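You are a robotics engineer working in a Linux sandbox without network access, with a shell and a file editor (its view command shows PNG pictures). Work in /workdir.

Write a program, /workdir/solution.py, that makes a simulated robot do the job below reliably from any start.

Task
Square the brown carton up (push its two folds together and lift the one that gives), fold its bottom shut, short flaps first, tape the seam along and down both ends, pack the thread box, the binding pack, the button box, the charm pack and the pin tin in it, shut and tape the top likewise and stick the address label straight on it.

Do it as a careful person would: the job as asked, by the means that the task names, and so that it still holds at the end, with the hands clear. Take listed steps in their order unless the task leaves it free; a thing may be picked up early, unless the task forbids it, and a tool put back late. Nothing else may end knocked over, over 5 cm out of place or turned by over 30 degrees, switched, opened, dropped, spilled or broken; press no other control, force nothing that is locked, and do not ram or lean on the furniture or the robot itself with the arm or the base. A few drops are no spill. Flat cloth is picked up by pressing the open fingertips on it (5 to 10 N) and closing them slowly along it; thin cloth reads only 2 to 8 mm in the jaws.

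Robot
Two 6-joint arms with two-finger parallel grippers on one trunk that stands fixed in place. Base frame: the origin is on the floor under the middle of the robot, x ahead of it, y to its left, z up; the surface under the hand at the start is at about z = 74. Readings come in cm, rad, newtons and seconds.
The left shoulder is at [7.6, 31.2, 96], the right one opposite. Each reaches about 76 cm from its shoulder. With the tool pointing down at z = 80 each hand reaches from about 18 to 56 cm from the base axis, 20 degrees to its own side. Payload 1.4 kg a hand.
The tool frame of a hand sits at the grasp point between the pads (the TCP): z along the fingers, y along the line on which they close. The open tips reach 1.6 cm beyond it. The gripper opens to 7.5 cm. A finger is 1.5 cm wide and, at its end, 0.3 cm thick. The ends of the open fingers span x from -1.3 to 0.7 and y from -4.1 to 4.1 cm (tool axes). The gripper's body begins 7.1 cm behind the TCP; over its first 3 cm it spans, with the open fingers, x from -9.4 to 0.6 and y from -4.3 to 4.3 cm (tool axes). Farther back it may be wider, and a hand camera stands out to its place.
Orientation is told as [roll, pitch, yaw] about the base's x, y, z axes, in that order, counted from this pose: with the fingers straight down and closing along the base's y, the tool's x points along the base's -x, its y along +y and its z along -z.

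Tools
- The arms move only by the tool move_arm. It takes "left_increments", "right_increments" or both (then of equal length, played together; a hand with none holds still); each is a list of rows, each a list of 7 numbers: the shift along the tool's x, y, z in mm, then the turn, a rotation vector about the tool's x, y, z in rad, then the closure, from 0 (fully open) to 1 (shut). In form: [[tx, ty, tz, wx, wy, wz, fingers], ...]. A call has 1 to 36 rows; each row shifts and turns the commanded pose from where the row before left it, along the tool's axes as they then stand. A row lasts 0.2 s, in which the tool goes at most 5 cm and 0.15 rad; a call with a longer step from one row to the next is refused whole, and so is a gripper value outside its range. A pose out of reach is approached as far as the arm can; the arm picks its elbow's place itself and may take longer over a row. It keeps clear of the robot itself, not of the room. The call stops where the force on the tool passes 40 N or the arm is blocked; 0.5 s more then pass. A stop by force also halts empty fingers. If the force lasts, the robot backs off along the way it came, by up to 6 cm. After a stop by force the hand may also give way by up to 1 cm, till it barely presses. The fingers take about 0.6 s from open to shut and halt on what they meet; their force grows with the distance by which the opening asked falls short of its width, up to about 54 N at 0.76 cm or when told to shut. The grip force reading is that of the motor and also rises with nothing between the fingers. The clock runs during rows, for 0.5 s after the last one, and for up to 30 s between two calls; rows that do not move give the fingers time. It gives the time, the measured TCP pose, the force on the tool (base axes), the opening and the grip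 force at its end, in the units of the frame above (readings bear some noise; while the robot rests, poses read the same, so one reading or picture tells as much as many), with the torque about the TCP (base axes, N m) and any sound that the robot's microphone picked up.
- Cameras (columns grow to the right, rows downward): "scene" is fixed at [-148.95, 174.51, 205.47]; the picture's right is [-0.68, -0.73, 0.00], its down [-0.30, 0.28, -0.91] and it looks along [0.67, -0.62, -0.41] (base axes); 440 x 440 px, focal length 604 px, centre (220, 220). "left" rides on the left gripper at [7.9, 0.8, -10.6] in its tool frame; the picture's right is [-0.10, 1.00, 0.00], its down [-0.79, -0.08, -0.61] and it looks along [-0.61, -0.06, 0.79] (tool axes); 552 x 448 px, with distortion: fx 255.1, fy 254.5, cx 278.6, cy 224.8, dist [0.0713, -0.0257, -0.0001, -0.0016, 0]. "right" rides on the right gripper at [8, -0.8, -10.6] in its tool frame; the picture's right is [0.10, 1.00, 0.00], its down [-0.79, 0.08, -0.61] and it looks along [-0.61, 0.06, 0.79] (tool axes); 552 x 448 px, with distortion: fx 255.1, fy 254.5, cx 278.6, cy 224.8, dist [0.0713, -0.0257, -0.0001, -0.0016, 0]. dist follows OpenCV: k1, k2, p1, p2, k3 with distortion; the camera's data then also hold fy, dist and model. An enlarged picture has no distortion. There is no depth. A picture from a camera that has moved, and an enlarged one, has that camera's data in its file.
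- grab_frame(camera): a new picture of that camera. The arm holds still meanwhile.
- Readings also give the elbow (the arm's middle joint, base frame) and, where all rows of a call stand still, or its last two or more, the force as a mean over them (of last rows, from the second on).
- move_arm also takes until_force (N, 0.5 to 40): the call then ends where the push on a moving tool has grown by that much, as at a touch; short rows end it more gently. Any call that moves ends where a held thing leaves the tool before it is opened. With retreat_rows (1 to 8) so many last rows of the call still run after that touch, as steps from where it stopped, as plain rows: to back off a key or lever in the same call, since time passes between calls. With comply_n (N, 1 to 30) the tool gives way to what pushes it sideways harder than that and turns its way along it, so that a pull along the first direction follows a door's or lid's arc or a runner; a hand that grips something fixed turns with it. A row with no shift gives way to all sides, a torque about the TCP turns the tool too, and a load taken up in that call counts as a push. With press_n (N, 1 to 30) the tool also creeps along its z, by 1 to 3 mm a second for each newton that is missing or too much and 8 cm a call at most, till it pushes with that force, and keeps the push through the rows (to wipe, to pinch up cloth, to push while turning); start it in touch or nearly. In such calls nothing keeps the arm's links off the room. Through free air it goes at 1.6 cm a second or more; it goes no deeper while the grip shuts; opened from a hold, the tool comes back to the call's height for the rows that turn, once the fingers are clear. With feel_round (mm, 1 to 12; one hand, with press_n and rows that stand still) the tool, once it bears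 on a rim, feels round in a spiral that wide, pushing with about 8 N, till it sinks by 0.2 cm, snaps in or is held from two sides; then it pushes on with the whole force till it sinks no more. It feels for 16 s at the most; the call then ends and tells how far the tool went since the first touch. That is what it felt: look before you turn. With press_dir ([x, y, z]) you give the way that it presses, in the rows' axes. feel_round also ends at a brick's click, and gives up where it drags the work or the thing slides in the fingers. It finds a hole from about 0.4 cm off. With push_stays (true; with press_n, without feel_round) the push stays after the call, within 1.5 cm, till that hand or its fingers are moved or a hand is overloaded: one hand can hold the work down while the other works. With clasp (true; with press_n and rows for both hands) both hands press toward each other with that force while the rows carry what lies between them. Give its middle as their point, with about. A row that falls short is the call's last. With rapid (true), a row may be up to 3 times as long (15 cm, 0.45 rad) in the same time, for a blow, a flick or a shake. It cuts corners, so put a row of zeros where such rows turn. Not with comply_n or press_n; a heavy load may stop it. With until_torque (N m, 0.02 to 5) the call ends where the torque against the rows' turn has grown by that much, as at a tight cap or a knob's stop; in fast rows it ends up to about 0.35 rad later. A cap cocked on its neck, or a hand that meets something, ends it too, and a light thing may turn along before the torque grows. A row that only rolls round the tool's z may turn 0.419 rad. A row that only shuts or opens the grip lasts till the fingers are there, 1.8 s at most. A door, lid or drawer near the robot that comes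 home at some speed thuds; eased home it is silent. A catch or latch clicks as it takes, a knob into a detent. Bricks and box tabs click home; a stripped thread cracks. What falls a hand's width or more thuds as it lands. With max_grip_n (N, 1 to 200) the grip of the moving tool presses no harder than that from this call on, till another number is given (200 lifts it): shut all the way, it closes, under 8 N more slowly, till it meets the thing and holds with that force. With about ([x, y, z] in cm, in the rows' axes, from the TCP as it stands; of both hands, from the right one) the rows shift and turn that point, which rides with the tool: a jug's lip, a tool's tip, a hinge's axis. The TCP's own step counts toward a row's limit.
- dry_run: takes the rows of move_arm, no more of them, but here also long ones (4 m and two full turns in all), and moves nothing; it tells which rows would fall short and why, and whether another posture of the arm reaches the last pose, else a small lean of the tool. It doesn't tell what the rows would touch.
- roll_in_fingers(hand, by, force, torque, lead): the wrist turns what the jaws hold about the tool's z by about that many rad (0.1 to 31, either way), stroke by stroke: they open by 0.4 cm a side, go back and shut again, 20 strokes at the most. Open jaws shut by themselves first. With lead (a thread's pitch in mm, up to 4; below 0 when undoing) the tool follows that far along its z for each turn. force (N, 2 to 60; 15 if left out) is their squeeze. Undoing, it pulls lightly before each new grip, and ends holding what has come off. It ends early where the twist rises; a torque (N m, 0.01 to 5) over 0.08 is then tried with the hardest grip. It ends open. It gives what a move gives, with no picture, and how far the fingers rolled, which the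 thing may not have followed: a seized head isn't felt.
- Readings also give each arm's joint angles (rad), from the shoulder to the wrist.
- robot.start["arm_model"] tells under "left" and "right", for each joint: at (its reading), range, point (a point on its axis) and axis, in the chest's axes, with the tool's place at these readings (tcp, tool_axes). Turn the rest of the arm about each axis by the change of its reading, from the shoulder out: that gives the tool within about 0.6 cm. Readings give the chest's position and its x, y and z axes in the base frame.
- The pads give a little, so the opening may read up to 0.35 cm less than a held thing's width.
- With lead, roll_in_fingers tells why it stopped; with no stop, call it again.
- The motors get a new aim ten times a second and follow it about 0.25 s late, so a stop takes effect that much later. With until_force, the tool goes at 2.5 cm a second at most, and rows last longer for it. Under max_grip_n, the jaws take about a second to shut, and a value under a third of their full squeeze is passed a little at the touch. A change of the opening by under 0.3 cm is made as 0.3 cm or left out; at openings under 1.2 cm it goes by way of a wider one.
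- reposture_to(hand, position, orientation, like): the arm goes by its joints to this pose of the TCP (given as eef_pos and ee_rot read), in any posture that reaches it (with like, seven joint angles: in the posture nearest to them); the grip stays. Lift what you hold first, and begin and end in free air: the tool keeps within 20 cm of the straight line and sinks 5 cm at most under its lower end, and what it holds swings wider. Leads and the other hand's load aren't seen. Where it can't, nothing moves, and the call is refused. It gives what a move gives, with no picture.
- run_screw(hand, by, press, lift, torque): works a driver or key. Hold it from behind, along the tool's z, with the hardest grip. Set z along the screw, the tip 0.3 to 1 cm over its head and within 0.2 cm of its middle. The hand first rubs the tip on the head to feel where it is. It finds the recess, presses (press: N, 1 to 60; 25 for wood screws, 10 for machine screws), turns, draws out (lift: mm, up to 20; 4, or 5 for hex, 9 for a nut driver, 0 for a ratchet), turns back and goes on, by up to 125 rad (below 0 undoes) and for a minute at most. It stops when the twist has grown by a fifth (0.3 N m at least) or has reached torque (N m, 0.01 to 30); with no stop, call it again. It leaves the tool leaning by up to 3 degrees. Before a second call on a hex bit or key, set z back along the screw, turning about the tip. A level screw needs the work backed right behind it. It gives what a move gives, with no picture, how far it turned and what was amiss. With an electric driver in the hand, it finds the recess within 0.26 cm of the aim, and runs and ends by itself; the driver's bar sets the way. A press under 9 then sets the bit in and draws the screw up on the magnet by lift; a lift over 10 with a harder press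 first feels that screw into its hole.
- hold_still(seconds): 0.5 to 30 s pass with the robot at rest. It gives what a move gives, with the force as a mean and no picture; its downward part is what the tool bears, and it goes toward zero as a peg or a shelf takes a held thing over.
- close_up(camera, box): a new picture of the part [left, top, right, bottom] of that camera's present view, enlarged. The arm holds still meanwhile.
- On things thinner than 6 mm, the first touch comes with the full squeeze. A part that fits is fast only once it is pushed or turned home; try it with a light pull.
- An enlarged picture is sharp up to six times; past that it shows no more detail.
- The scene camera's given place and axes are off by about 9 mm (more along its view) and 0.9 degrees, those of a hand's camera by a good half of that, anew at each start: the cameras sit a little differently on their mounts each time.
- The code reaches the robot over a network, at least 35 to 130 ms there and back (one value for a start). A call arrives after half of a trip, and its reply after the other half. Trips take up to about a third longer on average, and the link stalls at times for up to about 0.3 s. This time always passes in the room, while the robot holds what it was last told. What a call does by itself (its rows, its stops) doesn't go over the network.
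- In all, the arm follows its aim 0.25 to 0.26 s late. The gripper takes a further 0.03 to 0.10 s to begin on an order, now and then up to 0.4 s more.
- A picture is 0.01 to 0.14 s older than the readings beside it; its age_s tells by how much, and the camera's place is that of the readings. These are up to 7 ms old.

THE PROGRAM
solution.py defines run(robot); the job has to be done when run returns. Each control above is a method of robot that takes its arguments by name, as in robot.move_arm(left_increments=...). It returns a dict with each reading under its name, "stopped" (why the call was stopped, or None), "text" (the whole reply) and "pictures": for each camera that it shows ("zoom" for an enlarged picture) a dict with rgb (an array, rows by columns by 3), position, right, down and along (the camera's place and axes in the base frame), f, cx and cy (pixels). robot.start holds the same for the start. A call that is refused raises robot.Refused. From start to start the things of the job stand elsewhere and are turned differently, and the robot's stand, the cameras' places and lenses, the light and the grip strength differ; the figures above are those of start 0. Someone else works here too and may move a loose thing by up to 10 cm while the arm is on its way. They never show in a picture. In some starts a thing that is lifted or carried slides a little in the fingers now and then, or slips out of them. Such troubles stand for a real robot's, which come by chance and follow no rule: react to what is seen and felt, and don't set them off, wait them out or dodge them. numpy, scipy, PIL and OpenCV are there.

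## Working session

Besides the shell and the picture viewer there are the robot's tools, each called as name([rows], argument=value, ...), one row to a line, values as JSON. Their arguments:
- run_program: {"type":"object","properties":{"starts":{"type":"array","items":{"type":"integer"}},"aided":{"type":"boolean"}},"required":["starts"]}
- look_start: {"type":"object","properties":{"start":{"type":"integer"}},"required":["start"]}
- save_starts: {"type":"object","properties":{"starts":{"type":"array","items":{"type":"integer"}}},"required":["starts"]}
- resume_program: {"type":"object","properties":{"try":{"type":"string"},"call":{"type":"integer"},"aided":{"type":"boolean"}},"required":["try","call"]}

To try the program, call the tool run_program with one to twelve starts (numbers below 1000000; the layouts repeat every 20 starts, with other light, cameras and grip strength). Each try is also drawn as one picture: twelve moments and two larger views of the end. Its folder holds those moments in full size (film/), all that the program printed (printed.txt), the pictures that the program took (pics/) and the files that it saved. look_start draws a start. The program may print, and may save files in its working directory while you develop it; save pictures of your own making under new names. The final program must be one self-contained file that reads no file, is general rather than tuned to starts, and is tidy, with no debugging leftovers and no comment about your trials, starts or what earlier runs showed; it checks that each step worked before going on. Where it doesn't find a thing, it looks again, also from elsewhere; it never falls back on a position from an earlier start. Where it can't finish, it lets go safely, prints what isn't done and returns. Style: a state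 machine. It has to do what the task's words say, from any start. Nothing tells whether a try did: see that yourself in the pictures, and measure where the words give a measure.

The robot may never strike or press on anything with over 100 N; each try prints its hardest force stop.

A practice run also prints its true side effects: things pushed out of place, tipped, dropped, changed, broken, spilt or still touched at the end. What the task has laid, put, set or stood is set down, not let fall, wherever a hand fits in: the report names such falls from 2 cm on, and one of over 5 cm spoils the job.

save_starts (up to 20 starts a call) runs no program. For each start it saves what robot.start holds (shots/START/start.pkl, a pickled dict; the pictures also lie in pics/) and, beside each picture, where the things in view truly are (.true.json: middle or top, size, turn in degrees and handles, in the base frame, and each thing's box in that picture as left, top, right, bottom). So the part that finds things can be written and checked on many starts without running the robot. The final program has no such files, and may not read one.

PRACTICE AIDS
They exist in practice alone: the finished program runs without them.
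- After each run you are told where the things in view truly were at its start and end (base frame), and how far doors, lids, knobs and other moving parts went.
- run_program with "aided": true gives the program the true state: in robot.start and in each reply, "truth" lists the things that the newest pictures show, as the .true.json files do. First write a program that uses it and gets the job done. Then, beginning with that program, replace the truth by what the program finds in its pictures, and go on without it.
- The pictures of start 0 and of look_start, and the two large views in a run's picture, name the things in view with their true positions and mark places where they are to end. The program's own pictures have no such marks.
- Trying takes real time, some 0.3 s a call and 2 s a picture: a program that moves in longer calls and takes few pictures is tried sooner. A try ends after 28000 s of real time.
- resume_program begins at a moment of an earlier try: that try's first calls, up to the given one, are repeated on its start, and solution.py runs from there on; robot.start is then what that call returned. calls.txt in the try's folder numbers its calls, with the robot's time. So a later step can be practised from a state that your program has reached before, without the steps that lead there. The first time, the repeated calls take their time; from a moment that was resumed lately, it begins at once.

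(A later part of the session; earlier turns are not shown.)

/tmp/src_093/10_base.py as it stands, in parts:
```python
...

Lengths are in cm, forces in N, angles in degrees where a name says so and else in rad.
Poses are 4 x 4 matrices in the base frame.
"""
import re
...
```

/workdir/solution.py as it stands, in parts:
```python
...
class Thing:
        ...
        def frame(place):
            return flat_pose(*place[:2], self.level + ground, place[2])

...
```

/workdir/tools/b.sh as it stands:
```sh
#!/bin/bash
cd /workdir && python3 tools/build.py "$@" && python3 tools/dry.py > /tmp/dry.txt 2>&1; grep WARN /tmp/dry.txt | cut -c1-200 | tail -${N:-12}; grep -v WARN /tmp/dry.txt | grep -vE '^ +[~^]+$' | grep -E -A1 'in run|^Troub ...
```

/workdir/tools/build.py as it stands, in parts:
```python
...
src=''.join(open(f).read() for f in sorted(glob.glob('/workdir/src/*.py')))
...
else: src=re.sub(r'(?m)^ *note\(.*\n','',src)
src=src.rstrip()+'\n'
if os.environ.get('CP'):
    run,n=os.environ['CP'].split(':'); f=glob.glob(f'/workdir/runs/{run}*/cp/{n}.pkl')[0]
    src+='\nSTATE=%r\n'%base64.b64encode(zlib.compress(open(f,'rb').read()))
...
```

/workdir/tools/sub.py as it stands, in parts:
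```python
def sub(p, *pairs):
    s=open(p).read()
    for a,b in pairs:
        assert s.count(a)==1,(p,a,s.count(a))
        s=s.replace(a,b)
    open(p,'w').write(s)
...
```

```bash
cd /workdir && python3 - <<'EOF'
exec(open('tools/sub.py').read())
sub('src/10_base.py',
("""Lengths are in cm, forces in N, angles in degrees where a name says so and else in rad.
Poses are 4 x 4 matrices in the base frame.
""","""The state machine is the class Job at the end of this file.
Lengths are in cm and forces in N. Joint angles, rotation vectors and the gap between two poses are in rad,
other angles in degrees. Poses are 4 x 4 matrices in the base frame.
"""))
sub('tools/build.py',
("src=src.rstrip()+'\\n'\n","src=re.sub(r'\\n+(# -{20})',r'\\n\\n\\n\\1',src).rstrip()+'\\n'\n"))
EOF
tools/b.sh exp/truth.py | tail -2; python3 tools/build.py && wc solution.py && awk 'length>120{print FILENAME": "FNR}' solution.py; python3 -m pyflakes solution.py 2>&1 | head; python3 -m pycodestyle --max-line-length=120 solution.py 2>&1 | head -5; grep -nE "#" solution.py | grep -viE "^[0-9]+:# -----" | grep -iE "start|run |try|tried|trial|seen in|earlier" ; head -8 solution.py; md5sum solution.py; cp solution.py /tmp/final_094.py; sed -n '/^# ------.* the carton.s shape/,/^# ------.* handling the carton/p' solution.py
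```

```text
WARN [('press_label', 1976), ('lift_off', 1262)] {'left eased6': 0.6}
dry ok, t=1148
  2373  14750 119794 solution.py
python3.13: No module named pyflakes
python3.13: No module named pycodestyle
"""Squares up a flat carton, tapes its bottom, packs it, tapes its top and labels it.

The state machine is the class Job at the end of this file.
Lengths are in cm and forces in N. Joint angles, rotation vectors and the gap between two poses are in rad,
other angles in degrees. Poses are 4 x 4 matrices in the base frame.
"""
import re
from collections import Counter, namedtuple
02020e5fdd43cbb9dc6267e8f1dcc0c7  solution.py
# ---------------------------------------------------------------- the carton's shape

LENGTH, WIDTH, HEIGHT = 23.7, 16.7, 10.1   # outside of the walls
CARD, FLAP = 0.35, 8.0
SHORT_HINGE, LONG_HINGE = 4.7, 5.1         # above the middle of the walls
LID = LONG_HINGE + CARD                    # outer face of the shut flaps, with a little to spare
OUTWARD = np.array([X, -X, Y, -Y])         # the two short walls, then the two long ones
FLAT_SHEAR = 88.0
OPEN, FOLDED, SHUT = (0.0,) * 4, (88.0, 88.0, 50.0, 50.0), (90.0,) * 4   # degrees of the four flaps of one end


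class Carton:
    """Place and shape of the carton.

    Its frame lies in the middle of the walls, with x along the long ones and z out of the end that is
    worked on. It lies on the long wall at +y, or stands with that end up. Shear is how far it is from
    square; flaps and under tell how far the flaps of that end and of the other one are bent inward.
    """

    def __init__(self, place, lying, shear=0.0, flaps=OPEN, under=OPEN):
        self.place, self.lying, self.shear = np.array(place, float), lying, shear
        self.flaps, self.under = np.array(flaps, float), np.array(under, float)
        self.depth = LONG_HINGE + (FLAP if self.under[2] < 45 else CARD / 2)
        height = CARD + (WIDTH / 2 - CARD) * np.cos(np.radians(shear)) if lying else self.depth
        self.frame = flat_pose(*self.place[:2], TABLE + height, self.place[2])
        if lying:
            self.frame = self.frame @ pose(axes=about(X, -90))

    def but(self, **changes):
        now = dict(place=self.place, lying=self.lying, shear=self.shear, flaps=self.flaps, under=self.under)
        return Carton(**{**now, **changes})

    def blocks(self):
        """The four walls, the flaps that are worked on, and the other flaps."""
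        slant = about(Z, -self.shear)
        walls, flaps, under = [], [], []
        for index, outward in enumerate(OUTWARD):
            short = index < 2
            normal = slant @ outward if short else outward
            middle = (outward * (LENGTH / 2 - CARD) if short else slant @ outward * (WIDTH / 2 - CARD))
            middle = middle + normal * CARD / 2
            edge = np.array([-normal[1], normal[0], 0])
            span = (WIDTH if short else LENGTH) - 2 * CARD
            walls.append(block(self.frame @ pose(middle, np.array([edge, Z, normal]).T), (span, HEIGHT, CARD)))
            for up, degrees, plates in ((1, self.flaps[index], flaps), (-1, self.under[index], under)):
                cos, sin = np.cos(np.radians(degrees)), np.sin(np.radians(degrees))
                axes = np.array([up * edge, up * cos * Z - sin * normal, cos * normal + up * sin * Z]).T
                hinge = pose(middle + up * Z * (SHORT_HINGE if short else LONG_HINGE), axes)
                plates.append(block(self.frame @ hinge, (span - 0.3, FLAP, CARD), (0, FLAP / 2, 0)))
        return walls + flaps + under

    def holds(self, point):
        """Whether a point lies well within the walls, or a little above them."""
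        return np.all(np.abs(apply(inverse(self.frame), point)) < (LENGTH / 2 - 1.5, WIDTH / 2 - 1.5, 9))

    def near(self, place, distance, degrees):
        return np.hypot(*(self.place - place)[:2]) < distance and abs(self.place[2] - place[2]) < degrees


# ---------------------------------------------------------------- fitting shapes to pictures

WORK_AREA = ((25, -66), (65, 45))   # corners of the part of the mat where things can lie


@lru_cache(maxsize=None)
def prism(half, sides):
    """A block's faces (normal, distance) and points on its edges, each with the two faces that meet there."""
    angles = np.arange(sides) * 2 * np.pi / sides
    normals = np.vstack([np.c_[np.cos(angles), np.sin(angles), 0 * angles], Z, -Z])
    distances = np.linalg.norm(normals * half, axis=1)
    corners = np.c_[np.cos(angles + np.pi / sides), np.sin(angles + np.pi / sides), 0 * angles]
    corners *= np.array(half) / np.cos(np.pi / sides)
    spacing, up, points, faces = max(0.4, max(half) / 10), half[2] * Z, [], []
    for side, corner in enumerate(corners):
        for start, end, other in ((corner - up, corner + up, (side + 1) % sides),
                                  (corners[side - 1] + up, corner + up, sides),
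                                  (corners[side - 1] - up, corner - up, sides + 1)):
            count = int(np.linalg.norm(end - start) / spacing + 0.5)
            points += [mix(start, end, (index + 0.5) / count) for index in range(count)]
            faces += [(side, other)] * count
    return normals, distances, np.array(points), np.array(faces)


def form(solid):
    return prism(tuple(solid.half), solid.sides)


def outline(blocks):
    return np.vstack([apply(solid.frame, form(solid)[2]) for solid in blocks])


def hidden(eye, points, blocks):
    """Which points lie behind or within a block."""
    covered = np.zeros(len(points), bool)
    for solid in blocks:
        normals, distances = form(solid)[:2]
        back = inverse(solid.frame)
        start = normals @ apply(back, eye) - distances + 0.03
        rates = apply(back, points) @ normals.T - distances + 0.03 - start + 1e-9
        crossings = -start / rates
        enters, leaves = np.where(rates < 0, crossings, 0).max(1), np.where(rates > 0, crossings, 1).min(1)
        covered |= enters < leaves
    return covered


def contour(view, blocks, screens=()):
    """Which points of the outline show as a block's border, their outward normals in the picture,
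    and whether they border the whole shape."""
    borders, outward, lengthwise = [], [], []
    for solid in blocks:
        normals, distances, _, faces = form(solid)
        facing = normals @ apply(inverse(solid.frame), view.eye) > distances
        first, second = normals[faces.T] @ solid.frame[:3, :3].T
        borders.append(facing[faces[:, 0]] != facing[faces[:, 1]])
        outward.append(first + second)
        lengthwise.append(unit(np.cross(first, second)))
    points, outward, lengthwise = outline(blocks), np.vstack(outward), np.vstack(lengthwise)
    shown = np.flatnonzero(np.concatenate(borders) & (view.sample(view.clear, view.project(points)) > 0.99))
    shown = shown[~hidden(view.eye, points[shown], [*blocks, *screens])]
    points = points[shown]
    aside = unit(np.cross(points - view.eye, lengthwise[shown]))
    aside *= np.sign((aside * outward[shown]).sum(1, keepdims=True))
    pixels, beside, ahead = (view.project(points + 0.05 * step) for step in (0, aside, lengthwise[shown]))
    normals = unit((ahead - pixels)[:, ::-1] * (1, -1) + 1e-9)
    normals *= np.sign(((beside - pixels) * normals).sum(1, keepdims=True))
    return shown, normals, ~hidden(view.eye, mix(view.eye, points + 0.3 * aside, 3), blocks)


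class Sight:
    """Looks for things of certain colours in a few views."""

    STEPS = np.linspace(-3, 3, 25)

    def __init__(self, views, colours, screens=()):
        self.views, self.screens = views, screens
        self.shares = [view.share(colours) for view in views]

    def votes(self, points):
        """For each view 1 where a point shows in the colours, -1 where it does not, and 0 where it is out of sight."""
        votes = []
        for view, share in zip(self.views, self.shares):
            pixels = view.project(points)
            votes.append(view.sample(view.clear * (2 * share - 1), pixels))
        return np.array(votes)

    def search(self, blocks, centre, reach, yaws, step, count):
        """Some places (x, y, yaw) where much of a shape shows in the colours and little of the ground round it."""
        skin = []
        for solid in blocks:
            points = form(solid)[2] * (1 - np.minimum(0.5 * step / solid.half, 1))
            chosen = np.random.default_rng(0).integers(len(points), size=40 + 100 // len(blocks) ** 2)
            skin.extend(apply(solid.frame, points[chosen]))
        skin = np.array(skin)
        angles = np.radians(np.arange(0, 360, 6))
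        directions = np.c_[np.cos(angles), np.sin(angles), 0 * angles]
        foot = skin[skin[:, 2] < skin[:, 2].min() + 1.5]
        middle = foot.mean(0)
        spokes = (((foot - middle) @ directions.T).max(0) + 2 * step) / np.maximum(directions @ directions.T, 1e-3)
        ring = middle + directions * spokes.min(1, keepdims=True)
        ring[:, 2] = outline(blocks)[:, 2].min()
        points = np.vstack([skin, ring]) / step
        levels, layer = np.unique(np.round(points[:, 2]), return_inverse=True)
        low, high = np.clip([np.subtract(centre[:2], reach), np.add(centre[:2], reach)], *WORK_AREA)
        size, rim = ((high - low) / step).astype(int) + 1, int(np.linalg.norm(points[:, :2], axis=1).max()) + 2
        ticks = [start + np.arange(-rim, length + rim) * step for start, length in zip(low, size)]
        grid = np.meshgrid(levels * step, *ticks, indexing="ij")
        votes = self.votes(np.stack(grid, -1)[..., [1, 2, 0]])
        filled = votes.sum(0) / (np.abs(votes).sum(0) + 0.5)
        free = np.maximum(-votes.min(0), -filled)
        scores = []
        for yaw in yaws:
            cells = np.round(points @ about(Z, yaw).T).astype(int) + rim
            parts = [(filled if index < len(skin) else free)[level, x:x + size[0], y:y + size[1]]
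                     for index, (level, (x, y, _)) in enumerate(zip(layer, cells))]
            scores.append(sum(parts[:len(skin)]) / len(skin) + 0.3 * sum(parts[len(skin):]) / len(ring))
        scores, places = np.array(scores), []
        for _ in range(count):
            turned, x, y = np.unravel_index(scores.argmax(), scores.shape)
            places.append(np.array([low[0] + x * step, low[1] + y * step, yaws[turned]]))
            scores[max(turned - 2, 0):turned + 3, max(x - 2, 0):x + 3, max(y - 2, 0):y + 3] = -np.inf
        return places

    def filled(self, blocks):
        """How far the inside of a shape shows in the colours, from -1 to 1."""
        points = np.vstack([apply(solid.frame, 0.85 * form(solid)[2]) for solid in blocks])
        votes = self.votes(points) * [~hidden(view.eye, points, self.screens) for view in self.views]
        return votes.sum() / (np.abs(votes).sum() + 0.1 * len(points))

    def edges(self, blocks, scale, only=None):
        """For each view, the edges next to the outer outline, or to chosen points of it (True: to all)."""
        points, found = outline(blocks), []
        for view, share in zip(self.views, self.shares):
            shown, normals, outer = contour(view, blocks, self.screens)
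            used = outer if only is None else np.broadcast_to(only, len(points))[shown]
            if not used.any():
                continue
            shown, normals, outer = shown[used], normals[used], outer[used]
            pixels = view.project(points[shown])
            width = np.maximum(scale * view.focal[0] / np.linalg.norm(points[shown] - view.eye, axis=1), 1.5)
            line = pixels[:, None] + (width[:, None] * self.STEPS)[..., None] * normals[:, None]
            layers = np.dstack([view.tones, share])
            change = view.sample(layers, line + normals[:, None]) - view.sample(layers, line - normals[:, None])
            signal = 1.5 * np.linalg.norm(change[..., :3], axis=2) + outer[:, None] * np.maximum(-change[..., 3], 0)
            signal *= (view.sample(view.clear, line) > 0.99) * np.exp(-self.STEPS ** 2 / 4)
            weights = signal ** 4 + 1e-12
            targets = pixels + (weights @ self.STEPS / weights.sum(1) * width)[:, None] * normals
            found.append((view, shown, normals, targets, 1 - 1 / (1 + (signal.max(1) / 0.3) ** 2), width))
        return found

    def match(self, blocks, scale=0.12, only=None):
        """How many points of the outline show, and the share of them that lie on edges."""
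        strengths = np.concatenate([[], *(edge[4] for edge in self.edges(blocks, scale, only))])
        return len(strengths), strengths.sum() / (len(strengths) + 3)

    def fit(self, shape, values, spread, scales=(0.6, 0.4, 0.3, 0.2, 0.15, 0.1, 0.1), only=None):
        """Changes the values of a shape till its outline lies on the pictures' edges."""
        first, values, spread = np.array(values, float), np.array(values, float), np.array(spread, float)
        for scale in scales:
            nudged = np.array([outline(shape(values + 0.01 * step)) for step in (0 * spread, *np.diag(spread))])
            normal, pull = np.eye(len(values)), (first - values) / spread
            for view, shown, normals, targets, strength, width in self.edges(shape(values), scale, only):
                misses = ((targets - view.project(nudged[:, shown])) * normals).sum(2) / width
                slopes = (misses[0] - misses[1:]) / 0.01
                weighted = slopes * strength / (1 + misses[0] ** 2)
                normal, pull = normal + weighted @ slopes.T, pull + weighted @ misses[0]
            values = values + np.linalg.solve(normal, pull) * spread
        return values


# ---------------------------------------------------------------- finding things

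BROWN = {"card": 1.0, "tape": 1.0, "yellow": 0.7, "wood": 0.5}


def slid(grip, values):
    """What becomes of a grip if the thing shifts (x, y, z) and turns (degrees about y, z) in the tool's axes."""
    return grip @ inverse(tool_at(PAD + values[:3], about(Y, values[3]) @ about(Z, values[4]), PAD))


@dataclass(eq=False)
class Thing:
    """Something that rests on a level surface: how it looks, and how high its frame lies."""
    name: str
    colours: dict
    shape: list         # the blocks that show in these colours, in its own frame
    level: float
    turns: int          # in how many ways it can be turned without a change
    width: float = 0.0  # between the jaws
    bulk: list = None   # the blocks that the arms keep clear of, if not those of its shape

    def blocks(self, frame):
        return [solid._replace(frame=frame @ solid.frame) for solid in self.shape]

    def cover(self, frame):
        return [solid._replace(frame=frame @ solid.frame) for solid in self.bulk or self.shape]

    def find(self, views, centre=(0, 0), reach=np.inf, screens=(), ground=0.0):
        """Its frame, or None if the views do not show it clearly."""
        def frame(place):
            return flat_pose(*place[:2], self.level + ground, place[2])

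        def blocks(place):
            return self.blocks(frame(place))

        sight, hue = Sight(views, self.colours, screens), Sight(views, dict([*self.colours.items()][:1]), screens)
        radius = np.linalg.norm(outline(self.shape)[:, :2], axis=1).max()
        step = np.clip(radius / 8, 0.5, 1)
        yaws = np.arange(0, 360 / self.turns, np.degrees(1.3 * step / radius))
        places = [sight.fit(blocks, place, (1, 1, 8 if len(yaws) > 2 else 0.01))
                  for place in sight.search(blocks((0, 0, 0)), centre, reach, yaws, step, 4)]
        places = [place for place in places if hue.filled(blocks(place)) > -0.85]
        if not places:
            return None
        place = max(places, key=lambda place: sight.match(blocks(place))[1] + 0.5 * sight.filled(blocks(place)))
        count, share = sight.match(blocks(place))
        return frame(place) if count > 38 and share > 0.75 and share + sight.filled(blocks(place)) / 4 > 0.78 else None

    def in_hand(self, view, grip, guess=(0, 0, 0, 0, 0)):
        """How it has slid from a grip, as the view from that hand shows: about as guessed, or else swung far."""
        def blocks(values):
            return self.blocks(view.hand() @ inverse(slid(grip, values)))

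        def fit(start):
            values = sight.fit(blocks, start, (0.4, 0.1, 0.08, 8, 1.5), (0.5, 0.35, 0.25, 0.15, 0.1, 0.07, 0.05), True)
            return values, sight.match(blocks(values), 0.08, True)[1]

        sight = Sight([view], self.colours)
        values, share = fit(guess)
        others = [fit((0, 0, 0.7, degrees, 0)) for degrees in range(-70, 71, 10)] if share < 0.7 else []
        return max([(values, share + 0.12)] + others, key=lambda fitted: fitted[1])[0]


def slant(view, plate):
    """The sine of the angle under which a view shows a plate; seen edge on, it would fit any edge behind it."""
    return abs(unit(apply(inverse(plate.frame), view.eye))[2])


def fit_carton(sight, guess, reach, turn_by):
    """The carton that is most like a guess and fits the views, and the share of its outline that lies on edges."""
    def carton(values):
        return guess.but(place=values[:3], shear=values[3], flaps=values[4:])

    def blocks(values):
        return carton(values).blocks()

    yaws = guess.place[2] + np.arange(-turn_by, turn_by + 1, 4)
    found = sight.search(guess.but(place=(0, 0, 0)).blocks(), guess.place, reach, yaws, 1.0, 2)
    spread = (1.5, 1.5, 6, 0.02 if guess.shear > 80 else 6, *[0.01] * 4)
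    fits = [sight.fit(blocks, np.r_[place, guess.shear, guess.flaps], spread, (1.2, 0.9, 0.7, 0.5, 0.35, 0.25, 0.15))
            for place in (*found, guess.place)]
    values = max(fits, key=lambda values: sight.match(blocks(values))[1])
    free_edge = np.concatenate([np.where(form(solid)[3][:, 0] == 1, index, -1)
                                for index, solid in enumerate(guess.blocks())])
    if not guess.lying and guess.flaps[2] < 80:
        for flap in (2, 3, 0, 1):
            def merit(degrees):
                bent = blocks(np.where(np.arange(8) == 4 + flap, degrees, values))
                edges = sum((strength - 0.4).sum() * min(1, slant(view, bent[4 + flap]) / 0.25)
                            for view, _, _, _, strength, _ in sight.edges(bent, 0.2, free_edge == 4 + flap))
                return edges + 12 * sight.filled([bent[4 + flap]]) - 0.02 * abs(degrees - guess.flaps[flap])
            values[4 + flap] = max(np.arange(-9, 112, 4), key=merit)
        spread = (*spread[:4], 3, 3, 3, 3)
    values = sight.fit(blocks, values, spread, (0.2, 0.12, 0.1), True)
    return carton(values), sight.match(blocks(values))[1]


# ---------------------------------------------------------------- handling the carton
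```

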